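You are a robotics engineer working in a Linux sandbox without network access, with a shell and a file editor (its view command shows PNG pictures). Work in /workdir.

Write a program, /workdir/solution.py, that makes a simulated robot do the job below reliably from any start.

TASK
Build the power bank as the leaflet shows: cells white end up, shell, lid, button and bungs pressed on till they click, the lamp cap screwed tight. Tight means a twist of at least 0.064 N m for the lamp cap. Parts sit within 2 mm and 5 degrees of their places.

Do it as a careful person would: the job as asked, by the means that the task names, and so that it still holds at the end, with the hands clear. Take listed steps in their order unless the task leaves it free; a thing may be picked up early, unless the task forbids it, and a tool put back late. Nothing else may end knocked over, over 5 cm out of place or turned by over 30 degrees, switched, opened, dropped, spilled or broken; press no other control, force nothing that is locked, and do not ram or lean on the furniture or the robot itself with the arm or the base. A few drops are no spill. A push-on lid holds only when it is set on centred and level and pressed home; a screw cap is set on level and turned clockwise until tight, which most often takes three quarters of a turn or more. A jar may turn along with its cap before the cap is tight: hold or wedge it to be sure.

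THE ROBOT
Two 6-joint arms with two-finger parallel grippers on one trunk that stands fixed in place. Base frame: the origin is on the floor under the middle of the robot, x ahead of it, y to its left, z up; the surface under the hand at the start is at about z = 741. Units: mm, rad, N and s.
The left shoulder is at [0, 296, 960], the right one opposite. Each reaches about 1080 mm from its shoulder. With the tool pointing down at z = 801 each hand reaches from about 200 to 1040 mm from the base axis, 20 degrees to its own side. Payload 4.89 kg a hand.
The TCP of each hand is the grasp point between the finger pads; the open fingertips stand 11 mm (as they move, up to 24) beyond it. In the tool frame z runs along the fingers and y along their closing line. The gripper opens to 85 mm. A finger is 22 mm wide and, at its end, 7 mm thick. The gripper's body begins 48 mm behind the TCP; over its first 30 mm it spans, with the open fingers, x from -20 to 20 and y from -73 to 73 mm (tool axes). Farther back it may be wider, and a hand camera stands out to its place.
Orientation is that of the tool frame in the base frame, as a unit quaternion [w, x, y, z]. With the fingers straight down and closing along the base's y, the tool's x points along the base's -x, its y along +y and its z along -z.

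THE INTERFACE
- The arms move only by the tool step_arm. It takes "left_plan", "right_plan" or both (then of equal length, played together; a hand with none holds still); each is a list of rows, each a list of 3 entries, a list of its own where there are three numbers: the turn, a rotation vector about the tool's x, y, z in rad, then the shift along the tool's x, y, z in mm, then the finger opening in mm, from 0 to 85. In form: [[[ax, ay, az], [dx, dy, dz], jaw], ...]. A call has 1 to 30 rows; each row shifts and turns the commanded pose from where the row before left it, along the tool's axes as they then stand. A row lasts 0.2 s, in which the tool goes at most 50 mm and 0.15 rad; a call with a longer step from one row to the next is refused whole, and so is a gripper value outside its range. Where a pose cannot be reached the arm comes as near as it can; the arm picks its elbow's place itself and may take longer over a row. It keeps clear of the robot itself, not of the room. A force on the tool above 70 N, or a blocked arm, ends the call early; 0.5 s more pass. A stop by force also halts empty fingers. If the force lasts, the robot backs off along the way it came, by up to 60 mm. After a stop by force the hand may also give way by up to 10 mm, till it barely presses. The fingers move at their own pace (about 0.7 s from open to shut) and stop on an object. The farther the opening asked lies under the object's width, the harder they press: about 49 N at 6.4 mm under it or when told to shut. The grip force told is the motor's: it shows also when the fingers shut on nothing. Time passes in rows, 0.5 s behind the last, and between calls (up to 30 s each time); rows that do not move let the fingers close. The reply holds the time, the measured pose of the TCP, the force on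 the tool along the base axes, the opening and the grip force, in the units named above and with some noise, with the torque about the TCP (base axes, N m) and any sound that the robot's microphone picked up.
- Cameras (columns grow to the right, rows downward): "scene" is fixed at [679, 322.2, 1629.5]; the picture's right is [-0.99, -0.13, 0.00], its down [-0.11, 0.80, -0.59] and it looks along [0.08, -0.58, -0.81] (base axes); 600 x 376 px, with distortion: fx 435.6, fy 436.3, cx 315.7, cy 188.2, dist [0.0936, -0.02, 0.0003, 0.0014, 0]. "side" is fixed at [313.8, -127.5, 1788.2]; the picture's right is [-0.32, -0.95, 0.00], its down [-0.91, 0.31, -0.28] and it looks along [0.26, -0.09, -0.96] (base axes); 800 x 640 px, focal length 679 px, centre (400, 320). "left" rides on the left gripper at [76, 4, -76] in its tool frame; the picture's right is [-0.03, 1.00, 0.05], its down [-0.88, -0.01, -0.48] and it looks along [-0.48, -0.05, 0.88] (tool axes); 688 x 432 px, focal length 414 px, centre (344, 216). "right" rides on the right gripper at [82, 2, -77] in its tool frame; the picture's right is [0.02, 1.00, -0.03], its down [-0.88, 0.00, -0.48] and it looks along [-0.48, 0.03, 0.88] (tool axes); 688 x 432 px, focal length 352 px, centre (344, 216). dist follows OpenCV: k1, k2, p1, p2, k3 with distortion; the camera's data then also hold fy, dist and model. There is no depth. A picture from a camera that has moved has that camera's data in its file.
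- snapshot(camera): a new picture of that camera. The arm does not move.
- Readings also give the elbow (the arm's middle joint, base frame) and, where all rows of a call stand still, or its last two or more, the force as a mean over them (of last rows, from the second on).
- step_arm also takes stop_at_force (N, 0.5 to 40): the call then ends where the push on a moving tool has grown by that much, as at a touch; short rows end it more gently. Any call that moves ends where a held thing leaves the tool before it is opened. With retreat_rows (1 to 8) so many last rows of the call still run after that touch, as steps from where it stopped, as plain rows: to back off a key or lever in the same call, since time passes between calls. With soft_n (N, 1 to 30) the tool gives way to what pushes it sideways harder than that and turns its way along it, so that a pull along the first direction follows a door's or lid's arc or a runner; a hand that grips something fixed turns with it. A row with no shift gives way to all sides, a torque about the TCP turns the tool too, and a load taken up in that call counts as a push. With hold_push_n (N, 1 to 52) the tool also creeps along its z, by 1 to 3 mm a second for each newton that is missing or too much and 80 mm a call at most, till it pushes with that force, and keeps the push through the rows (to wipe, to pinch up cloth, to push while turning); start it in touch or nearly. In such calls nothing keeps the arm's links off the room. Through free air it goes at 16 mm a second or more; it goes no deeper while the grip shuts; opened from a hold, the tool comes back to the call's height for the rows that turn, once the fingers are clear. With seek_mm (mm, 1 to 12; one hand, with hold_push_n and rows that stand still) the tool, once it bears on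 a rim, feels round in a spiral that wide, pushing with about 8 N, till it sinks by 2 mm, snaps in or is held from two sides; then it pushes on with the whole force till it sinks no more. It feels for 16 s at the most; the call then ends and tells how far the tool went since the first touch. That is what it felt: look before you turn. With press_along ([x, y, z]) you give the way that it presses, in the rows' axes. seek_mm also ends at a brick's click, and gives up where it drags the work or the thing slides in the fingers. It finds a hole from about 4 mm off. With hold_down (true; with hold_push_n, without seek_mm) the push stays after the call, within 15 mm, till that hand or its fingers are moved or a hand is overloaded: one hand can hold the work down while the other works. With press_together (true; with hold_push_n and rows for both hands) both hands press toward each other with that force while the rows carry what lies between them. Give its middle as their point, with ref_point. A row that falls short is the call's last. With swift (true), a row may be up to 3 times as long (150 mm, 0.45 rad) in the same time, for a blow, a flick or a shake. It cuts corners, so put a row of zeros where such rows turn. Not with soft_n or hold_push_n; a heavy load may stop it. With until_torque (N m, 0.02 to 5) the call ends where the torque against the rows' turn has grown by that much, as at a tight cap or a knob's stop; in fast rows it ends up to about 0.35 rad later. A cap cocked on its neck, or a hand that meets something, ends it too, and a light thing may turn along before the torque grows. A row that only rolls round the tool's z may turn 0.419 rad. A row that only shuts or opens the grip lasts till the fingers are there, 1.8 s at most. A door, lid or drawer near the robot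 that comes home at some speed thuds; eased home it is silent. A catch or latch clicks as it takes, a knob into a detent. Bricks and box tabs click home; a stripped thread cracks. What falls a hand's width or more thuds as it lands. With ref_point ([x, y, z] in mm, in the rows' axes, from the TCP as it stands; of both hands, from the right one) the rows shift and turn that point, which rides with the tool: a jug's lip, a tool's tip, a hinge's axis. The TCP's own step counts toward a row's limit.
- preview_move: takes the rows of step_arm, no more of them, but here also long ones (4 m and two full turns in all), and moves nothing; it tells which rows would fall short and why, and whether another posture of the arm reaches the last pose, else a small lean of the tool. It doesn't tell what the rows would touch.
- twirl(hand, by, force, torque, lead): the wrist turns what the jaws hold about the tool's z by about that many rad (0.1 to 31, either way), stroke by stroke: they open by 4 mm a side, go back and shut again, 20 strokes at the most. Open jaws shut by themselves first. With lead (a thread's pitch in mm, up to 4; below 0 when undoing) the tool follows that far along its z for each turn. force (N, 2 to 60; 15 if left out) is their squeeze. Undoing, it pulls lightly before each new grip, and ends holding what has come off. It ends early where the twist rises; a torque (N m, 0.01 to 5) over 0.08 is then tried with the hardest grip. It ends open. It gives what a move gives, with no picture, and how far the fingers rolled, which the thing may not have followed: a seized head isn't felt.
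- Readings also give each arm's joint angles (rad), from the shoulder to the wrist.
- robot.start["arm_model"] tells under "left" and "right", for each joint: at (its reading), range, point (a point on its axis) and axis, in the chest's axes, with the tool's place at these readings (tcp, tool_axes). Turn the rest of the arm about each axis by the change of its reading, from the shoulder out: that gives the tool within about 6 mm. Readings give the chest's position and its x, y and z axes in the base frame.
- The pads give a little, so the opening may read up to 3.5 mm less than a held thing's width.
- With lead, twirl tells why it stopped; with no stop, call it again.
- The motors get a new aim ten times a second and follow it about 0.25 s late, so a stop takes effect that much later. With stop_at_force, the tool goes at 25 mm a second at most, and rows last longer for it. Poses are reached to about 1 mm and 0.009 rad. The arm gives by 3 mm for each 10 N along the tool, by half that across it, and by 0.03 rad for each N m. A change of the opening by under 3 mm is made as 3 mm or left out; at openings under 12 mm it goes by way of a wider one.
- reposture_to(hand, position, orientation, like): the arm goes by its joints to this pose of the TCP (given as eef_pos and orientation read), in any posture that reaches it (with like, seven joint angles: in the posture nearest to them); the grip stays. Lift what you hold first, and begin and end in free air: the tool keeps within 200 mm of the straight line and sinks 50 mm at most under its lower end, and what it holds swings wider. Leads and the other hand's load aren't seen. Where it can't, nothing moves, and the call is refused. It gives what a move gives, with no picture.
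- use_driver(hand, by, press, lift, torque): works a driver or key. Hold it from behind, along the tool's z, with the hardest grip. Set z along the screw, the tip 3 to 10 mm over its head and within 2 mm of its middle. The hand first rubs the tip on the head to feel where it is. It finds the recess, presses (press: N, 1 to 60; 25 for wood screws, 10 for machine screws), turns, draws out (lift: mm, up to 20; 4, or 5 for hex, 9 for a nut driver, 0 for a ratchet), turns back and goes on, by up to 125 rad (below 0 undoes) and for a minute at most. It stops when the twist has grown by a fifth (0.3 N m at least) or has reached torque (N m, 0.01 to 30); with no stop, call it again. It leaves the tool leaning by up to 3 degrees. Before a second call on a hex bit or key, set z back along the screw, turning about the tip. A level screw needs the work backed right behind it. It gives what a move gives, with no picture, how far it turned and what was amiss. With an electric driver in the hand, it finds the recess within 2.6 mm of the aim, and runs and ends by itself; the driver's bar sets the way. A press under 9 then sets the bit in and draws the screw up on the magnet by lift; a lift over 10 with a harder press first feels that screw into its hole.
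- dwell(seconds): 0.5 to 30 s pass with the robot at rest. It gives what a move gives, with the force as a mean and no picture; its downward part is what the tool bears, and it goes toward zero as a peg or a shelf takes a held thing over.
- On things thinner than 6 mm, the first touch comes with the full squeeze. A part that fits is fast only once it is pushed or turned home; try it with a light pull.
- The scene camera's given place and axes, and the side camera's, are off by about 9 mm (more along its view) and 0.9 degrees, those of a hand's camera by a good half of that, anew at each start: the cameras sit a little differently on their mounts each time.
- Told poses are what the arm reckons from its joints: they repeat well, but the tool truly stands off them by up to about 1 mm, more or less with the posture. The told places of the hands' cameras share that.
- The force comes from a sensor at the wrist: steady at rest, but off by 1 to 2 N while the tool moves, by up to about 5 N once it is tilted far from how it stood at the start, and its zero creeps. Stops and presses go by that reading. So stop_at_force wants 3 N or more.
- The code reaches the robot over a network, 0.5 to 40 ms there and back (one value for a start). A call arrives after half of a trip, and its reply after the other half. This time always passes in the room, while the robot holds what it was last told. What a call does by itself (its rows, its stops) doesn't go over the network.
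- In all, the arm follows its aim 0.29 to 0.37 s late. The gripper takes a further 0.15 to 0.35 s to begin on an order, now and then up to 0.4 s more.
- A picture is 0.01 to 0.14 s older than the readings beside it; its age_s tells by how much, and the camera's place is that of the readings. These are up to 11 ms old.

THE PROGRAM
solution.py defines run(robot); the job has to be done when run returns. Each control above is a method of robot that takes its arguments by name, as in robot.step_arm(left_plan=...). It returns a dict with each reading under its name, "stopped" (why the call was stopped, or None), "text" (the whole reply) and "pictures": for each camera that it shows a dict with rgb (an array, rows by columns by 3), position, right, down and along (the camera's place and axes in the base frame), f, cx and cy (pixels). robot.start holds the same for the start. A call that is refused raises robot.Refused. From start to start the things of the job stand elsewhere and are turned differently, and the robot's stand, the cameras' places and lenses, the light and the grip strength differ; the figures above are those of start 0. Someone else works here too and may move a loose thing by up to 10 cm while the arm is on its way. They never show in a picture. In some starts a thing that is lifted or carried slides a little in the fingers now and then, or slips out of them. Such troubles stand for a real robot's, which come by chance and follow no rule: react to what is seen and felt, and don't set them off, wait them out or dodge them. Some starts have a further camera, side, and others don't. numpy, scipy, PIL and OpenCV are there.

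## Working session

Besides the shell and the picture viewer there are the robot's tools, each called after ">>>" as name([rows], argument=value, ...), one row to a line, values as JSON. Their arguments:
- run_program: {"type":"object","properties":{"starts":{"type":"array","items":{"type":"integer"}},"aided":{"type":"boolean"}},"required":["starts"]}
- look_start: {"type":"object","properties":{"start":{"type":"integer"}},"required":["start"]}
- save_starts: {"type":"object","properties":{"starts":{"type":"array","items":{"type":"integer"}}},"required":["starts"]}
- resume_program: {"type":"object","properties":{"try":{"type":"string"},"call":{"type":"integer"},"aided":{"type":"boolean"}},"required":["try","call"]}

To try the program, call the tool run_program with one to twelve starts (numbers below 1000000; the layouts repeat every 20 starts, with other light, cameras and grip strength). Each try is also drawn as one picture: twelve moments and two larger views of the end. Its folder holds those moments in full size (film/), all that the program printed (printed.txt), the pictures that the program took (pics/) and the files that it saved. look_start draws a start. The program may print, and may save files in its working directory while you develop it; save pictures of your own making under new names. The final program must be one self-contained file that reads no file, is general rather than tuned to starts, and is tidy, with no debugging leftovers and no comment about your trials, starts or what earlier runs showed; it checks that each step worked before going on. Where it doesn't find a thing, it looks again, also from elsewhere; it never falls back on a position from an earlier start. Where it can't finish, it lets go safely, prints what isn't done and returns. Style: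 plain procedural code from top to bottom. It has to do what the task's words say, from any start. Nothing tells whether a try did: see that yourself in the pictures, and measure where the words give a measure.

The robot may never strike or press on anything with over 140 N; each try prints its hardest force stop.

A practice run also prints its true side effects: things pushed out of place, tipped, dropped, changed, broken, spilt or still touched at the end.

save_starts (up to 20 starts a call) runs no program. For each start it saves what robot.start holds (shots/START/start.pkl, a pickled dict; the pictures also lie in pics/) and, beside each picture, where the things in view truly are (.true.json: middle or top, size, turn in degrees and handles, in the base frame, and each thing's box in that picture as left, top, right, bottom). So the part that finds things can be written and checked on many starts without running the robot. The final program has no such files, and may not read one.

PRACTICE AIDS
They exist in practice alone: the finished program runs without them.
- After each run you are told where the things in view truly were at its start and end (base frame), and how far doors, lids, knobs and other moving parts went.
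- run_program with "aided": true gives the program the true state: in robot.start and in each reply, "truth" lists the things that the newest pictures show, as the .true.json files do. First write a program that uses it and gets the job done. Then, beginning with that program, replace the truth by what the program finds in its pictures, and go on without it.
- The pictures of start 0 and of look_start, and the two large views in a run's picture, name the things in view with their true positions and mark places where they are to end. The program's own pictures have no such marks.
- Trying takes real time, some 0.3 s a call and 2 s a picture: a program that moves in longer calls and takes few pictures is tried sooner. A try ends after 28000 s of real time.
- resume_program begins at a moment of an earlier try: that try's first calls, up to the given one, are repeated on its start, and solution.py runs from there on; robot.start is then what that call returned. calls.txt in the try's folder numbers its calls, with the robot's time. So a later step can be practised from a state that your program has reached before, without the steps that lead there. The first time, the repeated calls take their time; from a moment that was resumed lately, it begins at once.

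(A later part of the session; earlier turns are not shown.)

>>> run_program(starts=[100,101,102,104,105,106,107,109,110,111,114,116], aided=true)

```text
start 100: the program ran to its end; ended at 1915 s after 925 calls; force stops 0; side effects: none; picture: runs/031_start100/film.png
truly, at the start (base frame, mm): purple cell middle [566.0, 39.0, 771.0], turned -180.0 degrees; purple cell middle [801.0, 46.0, 771.0], turned -39.0 degrees; purple cell middle [592.0, -69.0, 775.0], turned 75.0 degrees; purple cell middle [772.0, -109.0, 771.0], turned 72.0 degrees; purple cell middle [585.0, -105.0, 775.0], turned 30.0 degrees; purple cell middle [623.0, -113.0, 775.0], turned -60.0 degrees; purple cell middle [677.0, -108.0, 771.0], turned 151.0 degrees; purple cell middle [713.0, -169.0, 771.0], turned 116.0 degrees; fibre divider middle [855.0, -117.0, 774.0], turned -82.0 degrees; charging board middle [860.0, -157.0, 779.0], turned -82.0 degrees; cell spacer middle [939.0, 24.0, 749.0], turned -150.0 degrees; contact plate middle [805.0, -255.0, 757.0], turned -111.0 degrees; case shell middle [773.0, -500.0, 767.0], turned -93.0 degrees; case lid middle [671.0, -510.0, 749.0], turned -80.0 degrees; lamp cap middle [674.0, -616.0, 748.0], turned -78.0 degrees; button cap middle [666.0, -659.0, 746.0], turned -118.0 degrees
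truly, at the end (base frame, mm): purple cell middle [729.0, -242.0, 783.0], turned 141.0 degrees; purple cell middle [720.0, -288.0, 783.0], turned -123.0 degrees; purple cell middle [693.0, -306.0, 783.0], turned 99.0 degrees; purple cell middle [701.0, -261.0, 783.0], turned 123.0 degrees; purple cell middle [717.0, -310.0, 783.0], turned -39.0 degrees; purple cell middle [725.0, -265.0, 783.0], turned -130.0 degrees; purple cell middle [705.0, -237.0, 783.0], turned 142.0 degrees; purple cell middle [697.0, -284.0, 783.0], turned 167.0 degrees; fibre divider middle [702.0, -325.0, 781.0], turned -100.0 degrees; charging board middle [700.0, -343.0, 786.0], turned -99.0 degrees; cell spacer middle [711.0, -274.0, 813.0], turned 81.0 degrees; contact plate middle [711.0, -274.0, 819.0], turned -99.0 degrees; case shell middle [708.0, -290.0, 790.0], turned 81.0 degrees; case lid middle [708.0, -290.0, 829.0], turned -99.0 degrees; lamp cap middle [674.0, -616.0, 748.0], turned -78.0 degrees; button cap middle [491.0, -112.0, 748.0], turned 106.0 degrees
the button is no longer between the fingers
the button could not be fitted
not done: button, cap, bung, bung

start 101: the program ran to its end; ended at 1388 s after 715 calls; force stops 0; side effects: none; picture: runs/031_start101/film.png
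truly, at the start (base frame, mm): purple cell middle [625.0, 54.0, 781.0], turned -103.0 degrees; purple cell middle [854.0, -33.0, 781.0], turned -28.0 degrees; purple cell middle [734.0, -16.0, 785.0], turned -18.0 degrees; purple cell middle [778.0, -26.0, 785.0], turned -121.0 degrees; purple cell middle [724.0, -59.0, 785.0], turned 6.0 degrees; purple cell middle [768.0, -69.0, 785.0], turned -63.0 degrees; purple cell middle [638.0, -153.0, 781.0], turned -92.0 degrees; purple cell middle [710.0, -167.0, 781.0], turned 79.0 degrees; fibre divider middle [892.0, -131.0, 784.0], turned -106.0 degrees; charging board middle [879.0, -176.0, 790.0], turned -106.0 degrees; cell spacer middle [942.0, -21.0, 754.0], turned 114.0 degrees; contact plate middle [842.0, -282.0, 762.0], turned -98.0 degrees; case shell middle [834.0, -431.0, 775.0], turned -88.0 degrees; case lid middle [747.0, -608.0, 755.0], turned 67.0 degrees; lamp cap middle [648.0, -389.0, 754.0], turned 43.0 degrees; button cap middle [503.0, -506.0, 751.0], turned -89.0 degrees
truly, at the end (base frame, mm): purple cell middle [750.0, -225.0, 794.0], turned -128.0 degrees; purple cell middle [777.0, -229.0, 794.0], turned -48.0 degrees; purple cell middle [735.0, -305.0, 794.0], turned 17.0 degrees; purple cell middle [773.0, -256.0, 794.0], turned 163.0 degrees; purple cell middle [763.0, -310.0, 794.0], turned -66.0 degrees; purple cell middle [740.0, -279.0, 794.0], turned -13.0 degrees; purple cell middle [744.0, -252.0, 794.0], turned -42.0 degrees; purple cell middle [767.0, -283.0, 794.0], turned 4.0 degrees; fibre divider middle [746.0, -325.0, 792.0], turned -100.0 degrees; charging board middle [742.0, -343.0, 798.0], turned -100.0 degrees; cell spacer middle [756.0, -267.0, 829.0],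 turned 80.0 degrees; contact plate middle [756.0, -267.0, 837.0], turned -100.0 degrees; case shell middle [753.0, -286.0, 802.0], turned -100.0 degrees; case lid middle [753.0, -286.0, 848.0], turned -100.0 degrees; lamp cap middle [761.0, -241.0, 860.0], turned -159.0 degrees; button cap middle [752.0, -291.0, 857.0], turned -61.0 degrees
the spacer is no longer between the fingers
the power bank is built

start 102: the program ran to its end; ended at 1310 s after 721 calls; force stops 0; side effects: none; picture: runs/031_start102/film.png
truly, at the start (base frame, mm): purple cell middle [574.0, 101.0, 772.0], turned 142.0 degrees; purple cell middle [677.0, 184.0, 776.0], turned 118.0 degrees; purple cell middle [648.0, 135.0, 776.0], turned -17.0 degrees; purple cell middle [687.0, 146.0, 776.0], turned -154.0 degrees; purple cell middle [658.0, 98.0, 776.0], turned -134.0 degrees; purple cell middle [697.0, 108.0, 776.0], turned 89.0 degrees; purple cell middle [619.0, -91.0, 772.0], turned 101.0 degrees; purple cell middle [675.0, -190.0, 772.0], turned -136.0 degrees; fibre divider middle [787.0, 94.0, 774.0], turned -88.0 degrees; charging board middle [788.0, 51.0, 779.0], turned -88.0 degrees; cell spacer middle [576.0, -326.0, 748.0], turned -63.0 degrees; contact plate middle [868.0, -96.0, 754.0], turned -93.0 degrees; case shell middle [949.0, -378.0, 767.0], turned -8.0 degrees; case lid middle [530.0, -3.0, 748.0], turned -12.0 degrees; lamp cap middle [579.0, -108.0, 747.0], turned -122.0 degrees; button cap middle [680.0, -470.0, 745.0], turned 65.0 degrees
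truly, at the end (base frame, mm): purple cell middle [744.0, -45.0, 783.0], turned 121.0 degrees; purple cell middle [748.0, -69.0, 783.0], turned 37.0 degrees; purple cell middle [727.0, -97.0, 783.0], turned 7.0 degrees; purple cell middle [731.0, -122.0, 783.0], turned -130.0 degrees; purple cell middle [752.0, -94.0, 783.0], turned 154.0 degrees; purple cell middle [755.0, -117.0, 783.0], turned 24.0 degrees; purple cell middle [719.0, -50.0, 783.0], turned 110.0 degrees; purple cell middle [724.0, -73.0, 783.0], turned -67.0 degrees; fibre divider middle [746.0, -137.0, 782.0], turned -81.0 degrees; charging board middle [750.0, -156.0, 787.0], turned -81.0 degrees; cell spacer middle [737.0, -83.0, 815.0], turned 100.0 degrees; contact plate middle [737.0, -83.0, 822.0], turned -80.0 degrees; case shell middle [740.0, -100.0, 791.0], turned 99.0 degrees; case lid middle [740.0, -100.0, 832.0], turned -81.0 degrees; lamp cap middle [734.0, -60.0, 843.0], turned 64.0 degrees; button cap middle [741.0, -105.0, 841.0], turned 113.0 degrees
the cell slipped out of the fingers
the lid is not where it was seen
the power bank is built

start 104: the program ran to its end; ended at 1218 s after 638 calls; force stops 0; side effects: none; picture: runs/031_start104/film.png
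truly, at the start (base frame, mm): purple cell middle [702.0, 195.0, 765.0], turned 48.0 degrees; purple cell middle [816.0, 47.0, 765.0], turned 61.0 degrees; purple cell middle [553.0, 37.0, 769.0], turned 29.0 degrees; purple cell middle [748.0, 104.0, 765.0], turned -115.0 degrees; purple cell middle [543.0, -3.0, 769.0], turned 179.0 degrees; purple cell middle [584.0, -13.0, 769.0], turned -139.0 degrees; purple cell middle [585.0, -202.0, 765.0], turned 175.0 degrees; purple cell middle [748.0, -178.0, 765.0], turned -99.0 degrees; fibre divider middle [710.0, 27.0, 768.0], turned -90.0 degrees; charging board middle [710.0, -18.0, 773.0], turned -90.0 degrees; cell spacer middle [540.0, -275.0, 740.0], turned -4.0 degrees; contact plate middle [820.0, -119.0, 747.0], turned 80.0 degrees; case shell middle [800.0, -462.0, 773.0], turned -97.0 degrees; case lid middle [860.0, 145.0, 740.0], turned 17.0 degrees; lamp cap middle [632.0, -356.0, 740.0], turned -64.0 degrees; button cap middle [578.0, -551.0, 737.0], turned -121.0 degrees
truly, at the end (base frame, mm): purple cell middle [671.0, -172.0, 777.0], turned 90.0 degrees; purple cell middle [696.0, -198.0, 777.0], turned -16.0 degrees; purple cell middle [700.0, -122.0, 777.0], turned -3.0 degrees; purple cell middle [673.0, -146.0, 777.0], turned -72.0 degrees; purple cell middle [673.0, -121.0, 777.0], turned 162.0 degrees; purple cell middle [699.0, -147.0, 777.0], turned 144.0 degrees; purple cell middle [698.0, -173.0, 777.0], turned 113.0 degrees; purple cell middle [671.0, -198.0, 777.0], turned -41.0 degrees; fibre divider middle [683.0, -217.0, 776.0], turned -92.0 degrees; charging board middle [682.0, -233.0, 781.0], turned -92.0 degrees; cell spacer middle [685.0, -160.0, 810.0], turned 88.0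 degrees; contact plate middle [685.0, -161.0, 818.0], turned 88.0 degrees; case shell middle [684.0, -178.0, 785.0], turned 88.0 degrees; case lid middle [684.0, -178.0, 829.0], turned -92.0 degrees; lamp cap middle [686.0, -135.0, 840.0], turned -26.0 degrees; button cap middle [684.0, -183.0, 837.0], turned -24.0 degrees
the power bank is built

start 105: the program ran to its end; ended at 1366 s after 751 calls; force stops 0; side effects: none; picture: runs/031_start105/film.png
truly, at the start (base frame, mm): purple cell middle [714.0, 306.0, 762.0], turned -166.0 degrees; purple cell middle [688.0, 238.0, 765.0], turned -35.0 degrees; purple cell middle [557.0, 201.0, 762.0], turned -11.0 degrees; purple cell middle [684.0, 201.0, 765.0], turned 165.0 degrees; purple cell middle [642.0, 168.0, 765.0], turned 19.0 degrees; purple cell middle [681.0, 164.0, 765.0], turned 92.0 degrees; purple cell middle [638.0, 130.0, 765.0], turned -78.0 degrees; purple cell middle [616.0, 25.0, 762.0], turned 175.0 degrees; fibre divider middle [821.0, 196.0, 764.0], turned -109.0 degrees; charging board middle [808.0, 158.0, 769.0], turned -109.0 degrees; cell spacer middle [886.0, 381.0, 739.0], turned -166.0 degrees; contact plate middle [905.0, -2.0, 746.0], turned -92.0 degrees; case shell middle [938.0, -204.0, 757.0], turned 136.0 degrees; case lid middle [836.0, -290.0, 739.0], turned -84.0 degrees; lamp cap middle [702.0, -201.0, 738.0], turned -85.0 degrees; button cap middle [1014.0, -312.0, 736.0], turned -40.0 degrees
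truly, at the end (base frame, mm): purple cell middle [774.0, -26.0, 773.0], turned -78.0 degrees; purple cell middle [751.0, -32.0, 773.0], turned 9.0 degrees; purple cell middle [758.0, 42.0, 773.0], turned -42.0 degrees; purple cell middle [740.0, 14.0, 773.0], turned -151.0 degrees; purple cell middle [745.0, -10.0, 773.0], turned 63.0 degrees; purple cell middle [764.0, 19.0, 773.0], turned 30.0 degrees; purple cell middle [769.0, -3.0, 773.0], turned -139.0 degrees; purple cell middle [735.0, 36.0, 773.0], turned 173.0 degrees; fibre divider middle [766.0, -45.0, 771.0], turned 103.0 degrees; charging board middle [771.0, -63.0, 776.0], turned -76.0 degrees; cell spacer middle [755.0, 5.0, 803.0], turned -77.0 degrees; contact plate middle [754.0, 5.0, 810.0], turned 104.0 degrees; case shell middle [758.0, -11.0, 780.0], turned 103.0 degrees; case lid middle [758.0, -11.0, 820.0], turned -76.0 degrees; lamp cap middle [749.0, 27.0, 830.0], turned -36.0 degrees; button cap middle [759.0, -15.0, 828.0], turned -157.0 degrees
the power bank is built

start 106: the program ran to its end; ended at 1209 s after 669 calls; force stops 0; side effects: none; picture: runs/031_start106/film.png
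truly, at the start (base frame, mm): purple cell middle [751.0, -100.0, 776.0], turned -141.0 degrees; purple cell middle [653.0, -47.0, 780.0], turned -66.0 degrees; purple cell middle [605.0, -75.0, 780.0], turned -50.0 degrees; purple cell middle [644.0, -85.0, 780.0], turned 102.0 degrees; purple cell middle [595.0, -112.0, 780.0], turned -2.0 degrees; purple cell middle [635.0, -122.0, 780.0], turned 59.0 degrees; purple cell middle [586.0, -150.0, 780.0], turned 61.0 degrees; purple cell middle [823.0, -224.0, 776.0], turned -80.0 degrees; fibre divider middle [804.0, -123.0, 779.0], turned -113.0 degrees; charging board middle [787.0, -162.0, 784.0], turned -113.0 degrees; cell spacer middle [770.0, 10.0, 753.0], turned 86.0 degrees; contact plate middle [856.0, -317.0, 759.0], turned -120.0 degrees; case shell middle [800.0, -548.0, 771.0], turned 143.0 degrees; case lid middle [541.0, -302.0, 753.0], turned 6.0 degrees; lamp cap middle [578.0, -395.0, 752.0], turned -77.0 degrees; button cap middle [660.0, -422.0, 750.0], turned -112.0 degrees
truly, at the end (base frame, mm): purple cell middle [718.0, -266.0, 788.0], turned -152.0 degrees; purple cell middle [713.0, -290.0, 788.0], turned -33.0 degrees; purple cell middle [733.0, -318.0, 788.0], turned -121.0 degrees; purple cell middle [738.0, -295.0, 788.0], turned 30.0 degrees; purple cell middle [703.0, -338.0, 788.0], turned 31.0 degrees; purple cell middle [708.0, -314.0, 788.0], turned 108.0 degrees; purple cell middle [728.0, -342.0, 788.0], turned -10.0 degrees; purple cell middle [742.0, -272.0, 788.0], turned -89.0 degrees; fibre divider middle [712.0, -358.0, 786.0], turned -102.0 degrees; charging board middle [709.0, -372.0, 791.0], turned -102.0 degrees; cell spacer middle [723.0, -305.0, 819.0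], turned 79.0 degrees; contact plate middle [723.0, -305.0, 826.0], turned -102.0 degrees; case shell middle [720.0, -321.0, 795.0], turned 78.0 degrees; case lid middle [720.0, -321.0, 836.0], turned -102.0 degrees; lamp cap middle [728.0, -281.0, 847.0], turned 20.0 degrees; button cap middle [719.0, -326.0, 844.0], turned -135.0 degrees
the power bank is built

start 107: the program ran to its end; ended at 1274 s after 727 calls; force stops 0; side effects: none; picture: runs/031_start107/film.png
truly, at the start (base frame, mm): purple cell middle [646.0, -33.0, 769.0], turned -105.0 degrees; purple cell middle [632.0, -104.0, 773.0], turned 138.0 degrees; purple cell middle [587.0, -132.0, 773.0], turned -158.0 degrees; purple cell middle [624.0, -141.0, 773.0], turned 52.0 degrees; purple cell middle [579.0, -168.0, 773.0], turned -146.0 degrees; purple cell middle [617.0, -177.0, 773.0], turned 5.0 degrees; purple cell middle [571.0, -205.0, 773.0], turned 114.0 degrees; purple cell middle [519.0, -297.0, 769.0], turned 156.0 degrees; fibre divider middle [708.0, -198.0, 772.0], turned -100.0 degrees; charging board middle [701.0, -238.0, 777.0], turned -100.0 degrees; cell spacer middle [436.0, -190.0, 747.0], turned -80.0 degrees; contact plate middle [714.0, -420.0, 754.0], turned -99.0 degrees; case shell middle [610.0, -655.0, 776.0], turned -97.0 degrees; case lid middle [381.0, -343.0, 747.0], turned -153.0 degrees; lamp cap middle [613.0, -526.0, 746.0], turned -144.0 degrees; button cap middle [696.0, -421.0, 744.0], turned -121.0 degrees
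truly, at the end (base frame, mm): purple cell middle [617.0, -333.0, 781.0], turned -146.0 degrees; purple cell middle [590.0, -353.0, 781.0], turned 161.0 degrees; purple cell middle [610.0, -379.0, 781.0], turned 134.0 degrees; purple cell middle [613.0, -356.0, 781.0], turned -19.0 degrees; purple cell middle [584.0, -399.0, 781.0], turned -126.0 degrees; purple cell middle [587.0, -376.0, 781.0], turned 55.0 degrees; purple cell middle [607.0, -402.0, 781.0], turned 48.0 degrees; purple cell middle [593.0, -330.0, 781.0], turned 150.0 degrees; fibre divider middle [594.0, -416.0, 779.0], turned 83.0 degrees; charging board middle [592.0, -432.0, 784.0], turned 83.0 degrees; cell spacer middle [600.0, -366.0, 811.0], turned 82.0 degrees; contact plate middle [599.0, -366.0, 817.0], turned -97.0 degrees; case shell middle [598.0, -382.0, 787.0], turned -98.0 degrees; case lid middle [598.0, -382.0, 827.0], turned -97.0 degrees; lamp cap middle [603.0, -343.0, 837.0], turned 154.0 degrees; button cap middle [598.0, -387.0, 835.0], turned -58.0 degrees
the spacer slipped out of the fingers
the cap is no longer between the fingers
the power bank is built

start 109: the program ran to its end; ended at 1157 s after 632 calls; force stops 0; side effects: none; picture: runs/031_start109/film.png
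truly, at the start (base frame, mm): purple cell middle [526.0, 116.0, 779.0], turned -6.0 degrees; purple cell middle [672.0, -9.0, 779.0], turned -26.0 degrees; purple cell middle [521.0, 3.0, 783.0], turned 7.0 degrees; purple cell middle [559.0, 19.0, 783.0], turned 172.0 degrees; purple cell middle [537.0, -34.0, 783.0], turned 117.0 degrees; purple cell middle [575.0, -17.0, 783.0], turned -79.0 degrees; purple cell middle [496.0, -246.0, 779.0], turned 127.0 degrees; purple cell middle [561.0, -148.0, 779.0], turned -15.0 degrees; fibre divider middle [774.0, -43.0, 781.0], turned -71.0 degrees; charging board middle [789.0, -84.0, 787.0], turned -71.0 degrees; cell spacer middle [760.0, -345.0, 765.0], turned 92.0 degrees; contact plate middle [752.0, 60.0, 752.0], turned -115.0 degrees; case shell middle [757.0, -501.0, 786.0], turned -101.0 degrees; case lid middle [558.0, -409.0, 755.0], turned -40.0 degrees; lamp cap middle [845.0, -569.0, 754.0], turned 161.0 degrees; button cap middle [561.0, -255.0, 751.0], turned 115.0 degrees
truly, at the end (base frame, mm): purple cell middle [648.0, -209.0, 791.0], turned -101.0 degrees; purple cell middle [622.0, -207.0, 791.0], turned 15.0 degrees; purple cell middle [619.0, -256.0, 791.0], turned 18.0 degrees; purple cell middle [620.0, -231.0, 791.0], turned -177.0 degrees; purple cell middle [644.0, -259.0, 791.0], turned 37.0 degrees; purple cell middle [646.0, -234.0, 791.0], turned -158.0 degrees; purple cell middle [650.0, -184.0, 791.0], turned 123.0 degrees; purple cell middle [625.0, -182.0, 791.0], turned -19.0 degrees; fibre divider middle [630.0, -276.0, 789.0], turned 86.0 degrees; charging board middle [629.0, -295.0, 795.0], turned 86.0 degrees; cell spacer middle [634.0, -220.0, 823.0], turned -94.0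 degrees; contact plate middle [634.0, -219.0, 830.0], turned -94.0 degrees; case shell middle [633.0, -237.0, 798.0], turned 86.0 degrees; case lid middle [633.0, -237.0, 841.0], turned -94.0 degrees; lamp cap middle [636.0, -196.0, 852.0], turned 100.0 degrees; button cap middle [632.0, -242.0, 849.0], turned 129.0 degrees
the power bank is built

start 110: the program ran to its end; ended at 1196 s after 676 calls; force stops 0; side effects: none; picture: runs/031_start110/film.png
truly, at the start (base frame, mm): purple cell middle [549.0, -40.0, 772.0], turned 24.0 degrees; purple cell middle [742.0, 62.0, 777.0], turned 165.0 degrees; purple cell middle [684.0, 49.0, 777.0], turned -58.0 degrees; purple cell middle [721.0, 27.0, 777.0], turned -160.0 degrees; purple cell middle [663.0, 14.0, 777.0], turned 18.0 degrees; purple cell middle [700.0, -8.0, 777.0], turned 76.0 degrees; purple cell middle [642.0, -21.0, 777.0], turned 175.0 degrees; purple cell middle [844.0, -361.0, 772.0], turned 64.0 degrees; fibre divider middle [794.0, -50.0, 775.0], turned -98.0 degrees; charging board middle [788.0, -94.0, 781.0], turned -98.0 degrees; cell spacer middle [851.0, -212.0, 758.0], turned 86.0 degrees; contact plate middle [905.0, 94.0, 744.0], turned 163.0 degrees; case shell middle [856.0, -528.0, 767.0], turned 105.0 degrees; case lid middle [724.0, -408.0, 748.0], turned 0.0 degrees; lamp cap middle [713.0, -599.0, 747.0], turned -56.0 degrees; button cap middle [713.0, -532.0, 744.0], turned -135.0 degrees
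truly, at the end (base frame, mm): purple cell middle [736.0, -171.0, 785.0], turned -12.0 degrees; purple cell middle [710.0, -170.0, 785.0], turned 145.0 degrees; purple cell middle [705.0, -220.0, 785.0], turned -18.0 degrees; purple cell middle [735.0, -197.0, 785.0], turned 120.0 degrees; purple cell middle [730.0, -248.0, 785.0], turned -61.0 degrees; purple cell middle [703.0, -246.0, 785.0], turned 131.0 degrees; purple cell middle [732.0, -222.0, 785.0], turned 96.0 degrees; purple cell middle [707.0, -195.0, 785.0], turned 133.0 degrees; fibre divider middle [715.0, -265.0, 783.0], turned -95.0 degrees; charging board middle [712.0, -285.0, 789.0], turned -95.0 degrees; cell spacer middle [720.0, -209.0, 818.0], turned 85.0 degrees; contact plate middle [720.0, -208.0, 825.0], turned 85.0 degrees; case shell middle [718.0, -226.0, 792.0], turned 85.0 degrees; case lid middle [718.0, -226.0, 836.0], turned -95.0 degrees; lamp cap middle [722.0, -184.0, 847.0], turned -158.0 degrees; button cap middle [718.0, -232.0, 845.0], turned -40.0 degrees
the power bank is built

start 111: the program ran to its end; ended at 1407 s after 740 calls; force stops 0; side effects: none; picture: runs/031_start111/film.png
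truly, at the start (base frame, mm): purple cell middle [558.0, 91.0, 782.0], turned -24.0 degrees; purple cell middle [769.0, 255.0, 786.0], turned -85.0 degrees; purple cell middle [729.0, 211.0, 786.0], turned -33.0 degrees; purple cell middle [772.0, 214.0, 786.0], turned 40.0 degrees; purple cell middle [732.0, 169.0, 786.0], turned 165.0 degrees; purple cell middle [776.0, 172.0, 786.0], turned 143.0 degrees; purple cell middle [675.0, -192.0, 782.0], turned -59.0 degrees; purple cell middle [768.0, -220.0, 782.0], turned 53.0 degrees; fibre divider middle [875.0, 164.0, 784.0], turned -114.0 degrees; charging board middle [856.0, 123.0, 790.0], turned -114.0 degrees; cell spacer middle [621.0, -20.0, 756.0], turned -99.0 degrees; contact plate middle [927.0, -118.0, 763.0], turned -78.0 degrees; case shell middle [1081.0, -331.0, 776.0], turned 28.0 degrees; case lid middle [899.0, -358.0, 757.0], turned -73.0 degrees; lamp cap middle [672.0, -346.0, 756.0], turned -62.0 degrees; button cap middle [737.0, -80.0, 753.0], turned 123.0 degrees
truly, at the end (base frame, mm): purple cell middle [789.0, -6.0, 794.0], turned -32.0 degrees; purple cell middle [825.0, -80.0, 794.0], turned -3.0 degrees; purple cell middle [795.0, -57.0, 794.0], turned 20.0 degrees; purple cell middle [799.0, -83.0, 794.0], turned 77.0 degrees; purple cell middle [819.0, -28.0, 794.0], turned 143.0 degrees; purple cell middle [822.0, -54.0, 794.0], turned 30.0 degrees; purple cell middle [792.0, -32.0, 794.0], turned 8.0 degrees; purple cell middle [816.0, -2.0, 794.0], turned 60.0 degrees; fibre divider middle [815.0, -102.0, 793.0], turned -83.0 degrees; charging board middle [816.0, -117.0, 798.0], turned 97.0 degrees; cell spacer middle [807.0, -43.0, 828.0], turned -83.0 degrees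; contact plate middle [807.0, -43.0, 836.0], turned -83.0 degrees; case shell middle [810.0, -61.0, 802.0], turned -83.0 degrees; case lid middle [810.0, -61.0, 847.0], turned -83.0 degrees; lamp cap middle [804.0, -17.0, 858.0], turned -21.0 degrees; button cap middle [810.0, -66.0, 856.0], turned 124.0 degrees
the board is no longer between the fingers
the power bank is built

start 114: the program ran to its end; ended at 1365 s after 777 calls; force stops 0; side effects: none; picture: runs/031_start114/film.png
truly, at the start (base frame, mm): purple cell middle [506.0, -43.0, 781.0], turned -19.0 degrees; purple cell middle [696.0, 41.0, 785.0], turned 97.0 degrees; purple cell middle [649.0, 8.0, 785.0], turned -153.0 degrees; purple cell middle [690.0, 2.0, 785.0], turned 63.0 degrees; purple cell middle [643.0, -31.0, 785.0], turned 108.0 degrees; purple cell middle [684.0, -37.0, 785.0], turned 41.0 degrees; purple cell middle [638.0, -70.0, 785.0], turned -119.0 degrees; purple cell middle [576.0, -282.0, 781.0], turned 89.0 degrees; fibre divider middle [815.0, -174.0, 784.0], turned -121.0 degrees; charging board middle [793.0, -211.0, 789.0], turned -121.0 degrees; cell spacer middle [832.0, -1.0, 757.0], turned -94.0 degrees; contact plate middle [788.0, -328.0, 764.0], turned -81.0 degrees; case shell middle [779.0, -570.0, 776.0], turned -12.0 degrees; case lid middle [642.0, -537.0, 758.0], turned -96.0 degrees; lamp cap middle [526.0, -420.0, 757.0], turned -85.0 degrees; button cap middle [561.0, -446.0, 754.0], turned 93.0 degrees
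truly, at the end (base frame, mm): purple cell middle [689.0, -226.0, 793.0], turned -61.0 degrees; purple cell middle [659.0, -244.0, 793.0], turned 130.0 degrees; purple cell middle [679.0, -274.0, 793.0], turned 115.0 degrees; purple cell middle [684.0, -250.0, 793.0], turned -23.0 degrees; purple cell middle [649.0, -293.0, 793.0], turned 141.0 degrees; purple cell middle [654.0, -268.0, 793.0], turned 90.0 degrees; purple cell middle [675.0, -298.0, 793.0], turned 171.0 degrees; purple cell middle [663.0, -220.0, 793.0], turned 93.0 degrees; fibre divider middle [658.0, -313.0, 792.0], turned -102.0 degrees; charging board middle [654.0, -330.0, 797.0], turned -102.0 degrees; cell spacer middle [669.0, -259.0, 825.0], turned -102.0 degrees; contact plate middle [805.0, -295.0, 755.0], turned -35.0 degrees; case shell middle [779.0, -570.0, 776.0], turned -12.0 degrees; case lid middle [642.0, -537.0, 758.0], turned -96.0 degrees; lamp cap middle [526.0, -420.0, 757.0], turned -85.0 degrees; button cap middle [561.0, -446.0, 754.0], turned 93.0 degrees
the spacer slipped out of the fingers
the plate slipped out of the fingers
the plate was not gripped as it should be
the plate was not gripped as it should be
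the plate was not gripped as it should be
the plate was not gripped as it should be
the plate was not gripped as it should be
the plate was not gripped as it should be
the plate was not gripped as it should be
the plate was not gripped as it should be
the plate was not gripped as it should be
the plate was not gripped as it should be
the plate was not gripped as it should be
the plate could not be fitted
not done: plate, shell, lid, button, cap, bung, bung

start 116: the program ran to its end; ended at 2161 s after 1296 calls; force stops 0; side effects: none; picture: runs/031_start116/film.png
truly, at the start (base frame, mm): purple cell middle [585.0, 81.0, 768.0], turned 88.0 degrees; purple cell middle [669.0, 216.0, 772.0], turned -74.0 degrees; purple cell middle [634.0, 170.0, 772.0], turned -2.0 degrees; purple cell middle [675.0, 177.0, 772.0], turned 59.0 degrees; purple cell middle [640.0, 131.0, 772.0], turned 46.0 degrees; purple cell middle [682.0, 138.0, 772.0], turned -15.0 degrees; purple cell middle [647.0, 92.0, 772.0], turned 138.0 degrees; purple cell middle [913.0, -144.0, 768.0], turned -81.0 degrees; fibre divider middle [857.0, 87.0, 771.0], turned -74.0 degrees; charging board middle [868.0, 46.0, 776.0], turned -74.0 degrees; cell spacer middle [848.0, -54.0, 755.0], turned 106.0 degrees; contact plate middle [836.0, 179.0, 741.0], turned -101.0 degrees; case shell middle [989.0, -366.0, 763.0], turned 158.0 degrees; case lid middle [828.0, -261.0, 745.0], turned -78.0 degrees; lamp cap middle [650.0, -180.0, 744.0], turned 119.0 degrees; button cap middle [923.0, -278.0, 741.0], turned 89.0 degrees
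truly, at the end (base frame, mm): purple cell middle [744.0, -16.0, 781.0], turned 96.0 degrees; purple cell middle [752.0, -40.0, 782.0], turned -28.0 degrees; purple cell middle [784.0, -56.0, 784.0], turned -76.0 degrees; purple cell middle [776.0, -32.0, 783.0], turned -16.0 degrees; purple cell middle [767.0, -87.0, 783.0], turned 95.0 degrees; purple cell middle [759.0, -63.0, 782.0], turned 51.0 degrees; purple cell middle [791.0, -79.0, 784.0], turned 78.0 degrees; purple cell middle [769.0, -8.0, 783.0], turned -84.0 degrees; fibre divider middle [785.0, -102.0, 782.0], turned -72.0 degrees; charging board middle [789.0, -115.0, 788.0], turned -73.0 degrees; cell spacer middle [766.0, -48.0, 815.0], turned 107.0 degrees; contact plate middle [765.0, -47.0, 822.0], turned 107.0 degrees; case shell middle [773.0, -64.0, 792.0], turned 108.0 degrees; case lid middle [770.0, -64.0, 834.0], turned -72.0 degrees; lamp cap middle [756.0, -24.0, 844.0], turned 94.0 degrees; button cap middle [771.0, -69.0, 842.0], turned 115.0 degrees
the bung did not click
the bung does not go in
the bung does not go in
the bung does not go in
the bung does not go in
the bung does not go in
the bung does not go in
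the bung slipped out of the fingers
the bung slipped out of the fingers
the bung slipped out of the fingers
the bung does not go in
the bung could not be fitted
not done: bung, bung
```

```bash
cd /workdir/dev && awk '/button right|button left/{f=1} f' ../runs/031_start100/notes.txt | cut -c1-150 | head -70
```

```text
462 button right -0.45 -5 cost 5.3 share 1.0 [-0.1 -0.3  0.2  0.   0.   0. ] z 0.26
467 last look 1.0
468 grip -0.46 [-0.7, -0.2, -0.1]
471 in hand 0.82 0.82 [ 0.   0.4 -0.   0. ] 
473 down 0 0 0.39 None
480 button right 0 0 cost 1.13 share 0.97 [0.5 0.4 0.  0.  0.  0. ] z 0.05
491 last look 0.0
493 TROUBLE the button is no longer between the fingers None None
500 sighting button 0.91 [ -71.25 -263.46    4.56]
509 ends 0.0 0.0
509 examined button 0.97 1.0 [ -71.2 -263.5    9.4] 179.08
511 free 156 [0.03 0.37 4.34 8.33]
515 button right 1.0 3 cost 39.87 share 0.97 [ 0.1 -0.2 -0.7 -0.5  0.6  1.8] z 10.12
521 grip -0.76 [-0.8, 0.6, -0.5]
524 in hand 0.94 0.94 [ 0.6  0.3 -0.2  0. ] 
533 down 0 0 -0.32 None
542 sighting button 0.89 [-133.91 -239.7     8.  ]
551 ends 0.01 0.57
551 examined button 0.97 0.98 [-136.5 -236.1    7.2] 86.65
553 free 156 [0.03 0.38 4.36 8.33]
557 button right 1.0 5 cost 11.61 share 1.0 [ 0.   0.  -0.2 -0.3 -0.7 -0.1] z 7.2
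568 grip -1.66 [0.6, -4.1, 4.0]
571 in hand 0.93 0.93 [ 0.8  0.3 -1.3 -0. ] 
575 down 0 0 0.53 None
584 sighting button 0.9 [ -38.52 -149.56    4.63]
593 ends 0.01 0.0
593 examined button 0.98 1.0 [ -38.6 -149.7    9.4] 178.7
595 free 156 [0.03 0.38 4.35 8.35]
600 button right 1.0 3 cost 39.92 share 0.97 [-1.7 -0.3  2.3 -0.6  1.8  1. ] z 7.05
611 grip -0.16 [-2.3, -2.3, 3.3]
614 in hand 1.0 1.0 [ 1.4  0.5 -2.5  0. ] 
622 down 0 0 -0.71 None
631 sighting button 0.93 [-135.39 -237.56    4.69]
640 ends 0.0 0.8
640 examined button 0.97 1.0 [-135.3 -237.9   10. ] 177.35
642 free 156 [0.03 0.38 4.36 8.33]
644 button right 1.0 3 cost 39.58 share 0.93 [-0.2 -0.2 -0.9 -0.5 -0.2  1.8] z 10.95
652 grip -0.76 [-1.3, -0.1, -0.5]
655 in hand 0.94 0.94 [ 0.1  0.5  0.5 -0. ] 
664 down 0 0 0.09 None
673 sighting button 0.91 [ -28.58 -160.08    9.  ]
682 ends 0.57 0.02
682 examined button 0.97 0.98 [ -26.9 -164.4    7.9] 97.47
684 free 156 [0.03 0.38 4.35 8.35]
688 button right 0 0 cost 27.3 share 1.0 [-0.6  0.1  0.2  1.2  0.1 -0.1] z 7.24
699 grip -0.16 [0.4, -1.2, -0.5]
702 in hand 0.94 1.0 [ 0.4  0.4 -0.4  0. ] 
711 down 0 0 0.17 None
720 sighting button 0.9 [-122.26 -255.82    8.  ]
729 ends 0.02 0.51
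729 examined button 0.97 0.98 [-120.2 -259.4    8. ] 97.63
731 free 156 [0.03 0.38 4.36 8.33]
735 button right 0 3 cost 27.26 share 1.0 [-0.5  0.1  0.2  1.2  0.1 -0.1] z 7.44
740 grip -0.16 [0.5, -1.0, -0.5]
743 in hand 0.94 0.94 [0.  0.4 0.3 0. ] 
749 down 0 0 0.35 None
758 sighting button 0.89 [-154.88 -216.72    8.  ]
767 ends 0.39 0.01
767 examined button 0.97 1.0 [-152.3 -221.1    7.5] 89.42
769 free 156 [0.03 0.37 4.36 8.33]
771 button right 1.0 3 cost 15.26 share 1.0 [ 0.3  0.2 -0.2  1.2 -0.2  0.2] z 7.76
782 grip -0.16 [0.6, 0.2, -1.0]
785 in hand 1.0 1.0 [ 0.4  0.3 -0.3 -0. ] 
793 down 0 0 1.1 None
802 sighting button 0.92 [ -10.59 -218.95    4.53]
811 ends 0.01 0.0
811 examined button 0.97 1.0 [ -10.7 -218.9    9.2] 178.61
813 free 156 [0.03 0.37 4.35 8.33]
817 button right 1.0 3 cost 39.4 share 1.0 [-0.  -0.1 -1.2 -0.1  0.7  0.1] z 10.41
824 grip -0.76 [-0.1, 0.0, -1.1]
```

```bash
cd /workdir/dev && awk '/plate right|plate left/{f=1} f' ../runs/031_start114/notes.txt | cut -c1-150 | head -32; echo; awk '/shell right|shell left/{f=1} f' ../runs/031_start116/notes.txt | cut -c1-150 | head -120
```

```text
404 plate right 0 0 cost 1.39 share 0.98 [ 0.5 -0.3 -0.   0.   0.   0.2] z 9.81
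415 last look 0.98
416 grip -0.2 [0.2, -0.5, 1.6]
418 TROUBLE the plate slipped out of the fingers stopped in row 6 (right hand): the held thing left the tool; the commanded pose is now the measured o
425 sighting plate 0.87 [ -9.23 140.26  10.  ]
433 examined plate 0.93 0.71 [ -9.8 140.3   9.2] 2.97
437 plate right 0 0 cost 1.15 share 0.69 [-0.2  0.2  0.5  0.   0.   0. ] z 9.78
441 last look 0.53
442 grip -13.8 [0.3, -0.1, 0.9]
444 TROUBLE the plate was not gripped as it should be None None
451 sighting plate 0.87 [ -8.89 140.35  10.  ]
459 examined plate 0.93 0.69 [ -9.8 140.5   9.1] 2.88
463 plate right 0.25 0 cost 4.98 share 0.69 [-0.1 -0.2  0.6  0.   0.  -0. ] z 9.73
474 last look 0.46
475 grip -13.8 [0.0, -0.2, 1.2]
477 TROUBLE the plate was not gripped as it should be None None
484 sighting plate 0.87 [ -8.9  140.41  10.  ]
492 examined plate 0.93 0.71 [ -9.8 140.3   9.2] 2.97
494 free 48 [0. 0. 0. 0.]
498 plate right 0 0 cost 7.07 share 0.48 [-0.2 -0.   0.3  0.   0.   0.1] z 9.58
503 last look 0.46
504 grip -21.48 [0.3, 0.1, 1.1]
506 TROUBLE the plate was not gripped as it should be None None
513 sighting plate 0.87 [ -8.78 140.12  10.  ]
521 examined plate 0.93 0.71 [ -9.9 140.4   9.1] 2.7
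523 free 48 [0. 0. 0. 0.]
527 plate right 0 0 cost 8.98 share 0.68 [ 0.3 -0.4  1.3  0.   0.  -0. ] z 10.42
533 last look 0.36
534 grip -21.48 [-0.1, 0.3, 1.4]
536 TROUBLE the plate was not gripped as it should be None None
544 sighting plate 0.88 [ -9.13 140.27  10.  ]
552 examined plate 0.93 0.69 [ -9.7 140.4   9.2] 2.94

410 shell right 0.5 0 cost 30.81 share 1.0 [-0.5 -2.5  0.2  0.  -0.  -0. ] z 25.89
415 last look 0.97
416 grip -0.45 [-0.8, -0.4, -0.2]
419 in hand 1.0 0.96 [-0.  -0.1 -0.6 -0. ] 
422 down 0 0 -1.0 None
427 free 96 [0.   0.05 0.06 0.09]
429 shell right -0.7 0 cost 6.09 share 0.91 [ 1.3 -1.2 -1.6  0.  -0.2 -0. ] z 26.03
434 last look 0.81
435 grip 0.12 [-2.2, -0.5, 2.2]
438 in hand 0.71 0.7 [-0.5  0.2 -0.4  0. ] 
447 down 0 0 -1.0 None
454 shell right 0 0 cost 0.92 share 0.71 [ 0.5 -0.8 -0.6  0.  -0.  -0.4] z -0.61
458 last look 0.67
459 grip -0.28 [-0.3, 0.6, 1.9]
462 in hand 0.45 0.72 [-1.1 -0.1  0.9  1. ] 
473 down 0 0 0.49 None
474 press 22 [-1.1, -1.0, 22.9] [ 0.1  0.2 -0.3] []
475 press 28 [-0.3, -0.5, 27.4] [-0.1  0.1 -0.3] []
476 press 34 [1.1, 1.5, 33.8] [-0.4  0.  -0.9] ['snap']
476 in -1.02
483 SEEN shell 0.67 [ 0.  -0.8 -0.8  0.   0.  -0.1]
487 lid right 0 0 cost 1.13 share 0.93 [ 0.5 -0.   1.1  0.   0.   0. ] z 0.11
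494 last look 0.76
495 grip -0.28 [0.1, -0.2, 1.8]
498 in hand 0.43 0.54 [ 0.  -0.1  0.9  0. ] 
507 down 0 0 0.91 None
508 press 22 [-1.6, -0.4, 22.3] [ 0.   0.3 -1. ] ['snap']
508 in -0.1
515 SEEN lid 0.91 [ 0.1  0.7 -0.7  0.   0.   0.2]
519 button right 0 0 cost 1.12 share 0.93 [-0.7 -0.5  0.1  0.   0.   0. ] z -0.37
523 last look 0.93
524 grip -0.36 [0.0, -0.6, 1.5]
527 in hand 1.0 1.0 [ 0.  -0.1  0.2  0. ] 
536 down 0 0 0.73 None
537 press 22 [-3.1, -1.6, 21.3] [ 0.1 -0.2 -1.2] ['snap']
537 in -0.48
544 SEEN button 0.78 [ 0.1 -0.2  1.   0.   0.  -0.1]
548 cap right 0 0 cost 0.48 share 0.92 [ 1.  -0.4 -0.2  0.   0.   0. ] z -0.38
552 last look 0.54
553 grip 0.16 [-0.1, 0.0, 1.2]
556 in hand 0.92 0.98 [ 0.  -0.2  0.   0. ] 
558 down 0 0 -0.65 None
559 twirl 18.5 None []
564 SEEN cap 0.96 [ 0.3  0.1 -1.2  0.   0.  -0.3]
574 twirl 1.27 the twist at the wrist rose to the torque asked for []
579 SEEN cap 0.96 [ 0.3 -0.3 -1.4  0.   0.  -0. ]
583 bung right 0 0 cost 1.12 share 1.0 [ 0.1 -0.9  0.2  0.   0.   0.7] z 0.17
594 last look 0.92
595 grip -0.09 [0.5, -0.5, 1.5]
598 in hand 0.79 0.93 [ 0.   0.  -0.3  0. ] 
604 down 0 0 2.76 None
605 press 22 [-0.7, -0.6, 21.0] [-0.4 -0.3 -2.6] []
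606 press 28 [-0.3, -0.5, 27.6] [ 0.1  0.1 -0.2] []
607 press 34 [0.5, -0.7, 33.3] [-0.5 -0.2 -0.1] []
608 press 40 [2.7, 0.6, 40.0] [-1.  -0.4 -0.2] []
608 in -0.35
615 press 15 [-0.5, -0.4, 16.3] [ 0.   0.  -0.4] []
616 press 22 [-0.5, -0.3, 23.5] [ 0.1 -0.4 -0.1] []
617 press 28 [0.7, -0.2, 29.0] [-0.3  0.1  0. ] []
618 press 34 [2.7, 0.8, 32.8] [-1.1 -0.3 -0.1] []
619 press 40 [4.2, 1.4, 39.8] [-0.2 -0.1 -0.1] []
620 press 46 [6.5, 4.9, 44.1] [-0.8  0.  -0.9] ['snap', 'pop']
625 press 15 [-1.1, 0.5, 16.0] [ 0.   0.3 -1.4] []
626 press 22 [0.0, 1.9, 21.5] [-0.2 -0.3 -0.1] []
627 press 28 [2.4, 0.7, 27.3] [-0.2 -0.1  0. ] []
628 press 34 [4.0, 1.1, 34.2] [-0.7 -0.4 -0.3] []
629 press 40 [4.2, 1.7, 39.5] [-0.2  0.   0. ] []
630 press 46 [6.0, 2.4, 46.4] [-1.2 -0.9  0.2] []
631 press 52 [7.2, 3.8, 53.0] [-1.  -0.6 -0.1] []
632 TROUBLE the bung did not click stopped in row 5 (right hand): the held thing left the tool; the commanded pose is now the measured one None
639 sighting bung 0.81 [ 56.65 -10.93  98.  ]
648 examined bung 0.89 0.94 [ 56.2 -11.5 111.7] 177.17
652 bung right 0 0 cost 1.28 share 1.0 [ 0.  -1.   0.2  0.   0.   3.2] z 0.21
657 last look 1.0
658 grip -0.09 [0.1, -1.0, 0.8]
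661 in hand 0.71 0.86 [ 0.  -0.  -0.8 -0. ] 
663 down 0 0 14.51 None
666 in hand 0.71 0.86 [ 0.  -0.  -0.8 -0. ] 
668 down 0 0 14.41 None
671 down 0 1 14.41 None
674 down 0 -1 14.61 None
677 down 1 0 14.41 None
680 down -1 0 14.31 None
683 in hand 0.71 0.86 [ 0.  -0.  -0.8 -0. ] 
685 down 0 0 14.31 None
688 down 1 1 14.41 None
691 down -1 -1 14.41 None
694 down 1 -1 13.1 None
697 down -1 1 13.2 None
700 down 2.2 0 13.1 None
703 down -2.2 0 13.0 None
706 down 0 2.2 13.2 None
709 down 0 -2.2 13.1 None
709 TROUBLE the bung does not go in stopped in row 4 (right hand): the force on the tool changed by as much as was asked; the commanded pose now lies 
712 in hand 0.79 0.79 [ 0.  -0.  -2.1  0. ] 
715 down 0 0 -1.62 None
722 bung right 0 0 cost 1.34 share 1.0 [-0.1  0.4  0.4  0.   0.   0.2] z 0.66
733 last look 0.97
734 grip -0.09 [0.0, -0.9, 1.4]
737 in hand 0.79 1.0 [-0.   0.   0.6  0. ] 
739 down 0 0 14.96 None
742 in hand 1.0 1.0 [-0.  -0.   0.6 -0. ] 
744 down 0 0 14.86 None
747 down 0 1 14.96 None
750 down 0 -1 15.06 None
753 down 1 0 15.16 None
756 down -1 0 15.06 None
759 in hand 0.86 1.0 [ 0.  -0.   0.5  0. ] 
761 down 0 0 14.86 None
764 down 1 1 14.96 None
767 down -1 -1 14.96 None
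770 down 1 -1 15.06 None
773 down -1 1 15.16 None
776 down 2.2 0 14.96 None
779 down -2.2 0 15.06 None
782 down 0 2.2 15.06 None
785 down 0 -2.2 14.86 None
785 TROUBLE the bung does not go in stopped in row 4 (right hand): the force on the tool changed by as much as was asked; the commanded pose now lies 
788 in hand 0.79 0.93 [-0.  -0.   0.4 -0. ] 
797 down 0 0 -0.0 None
```

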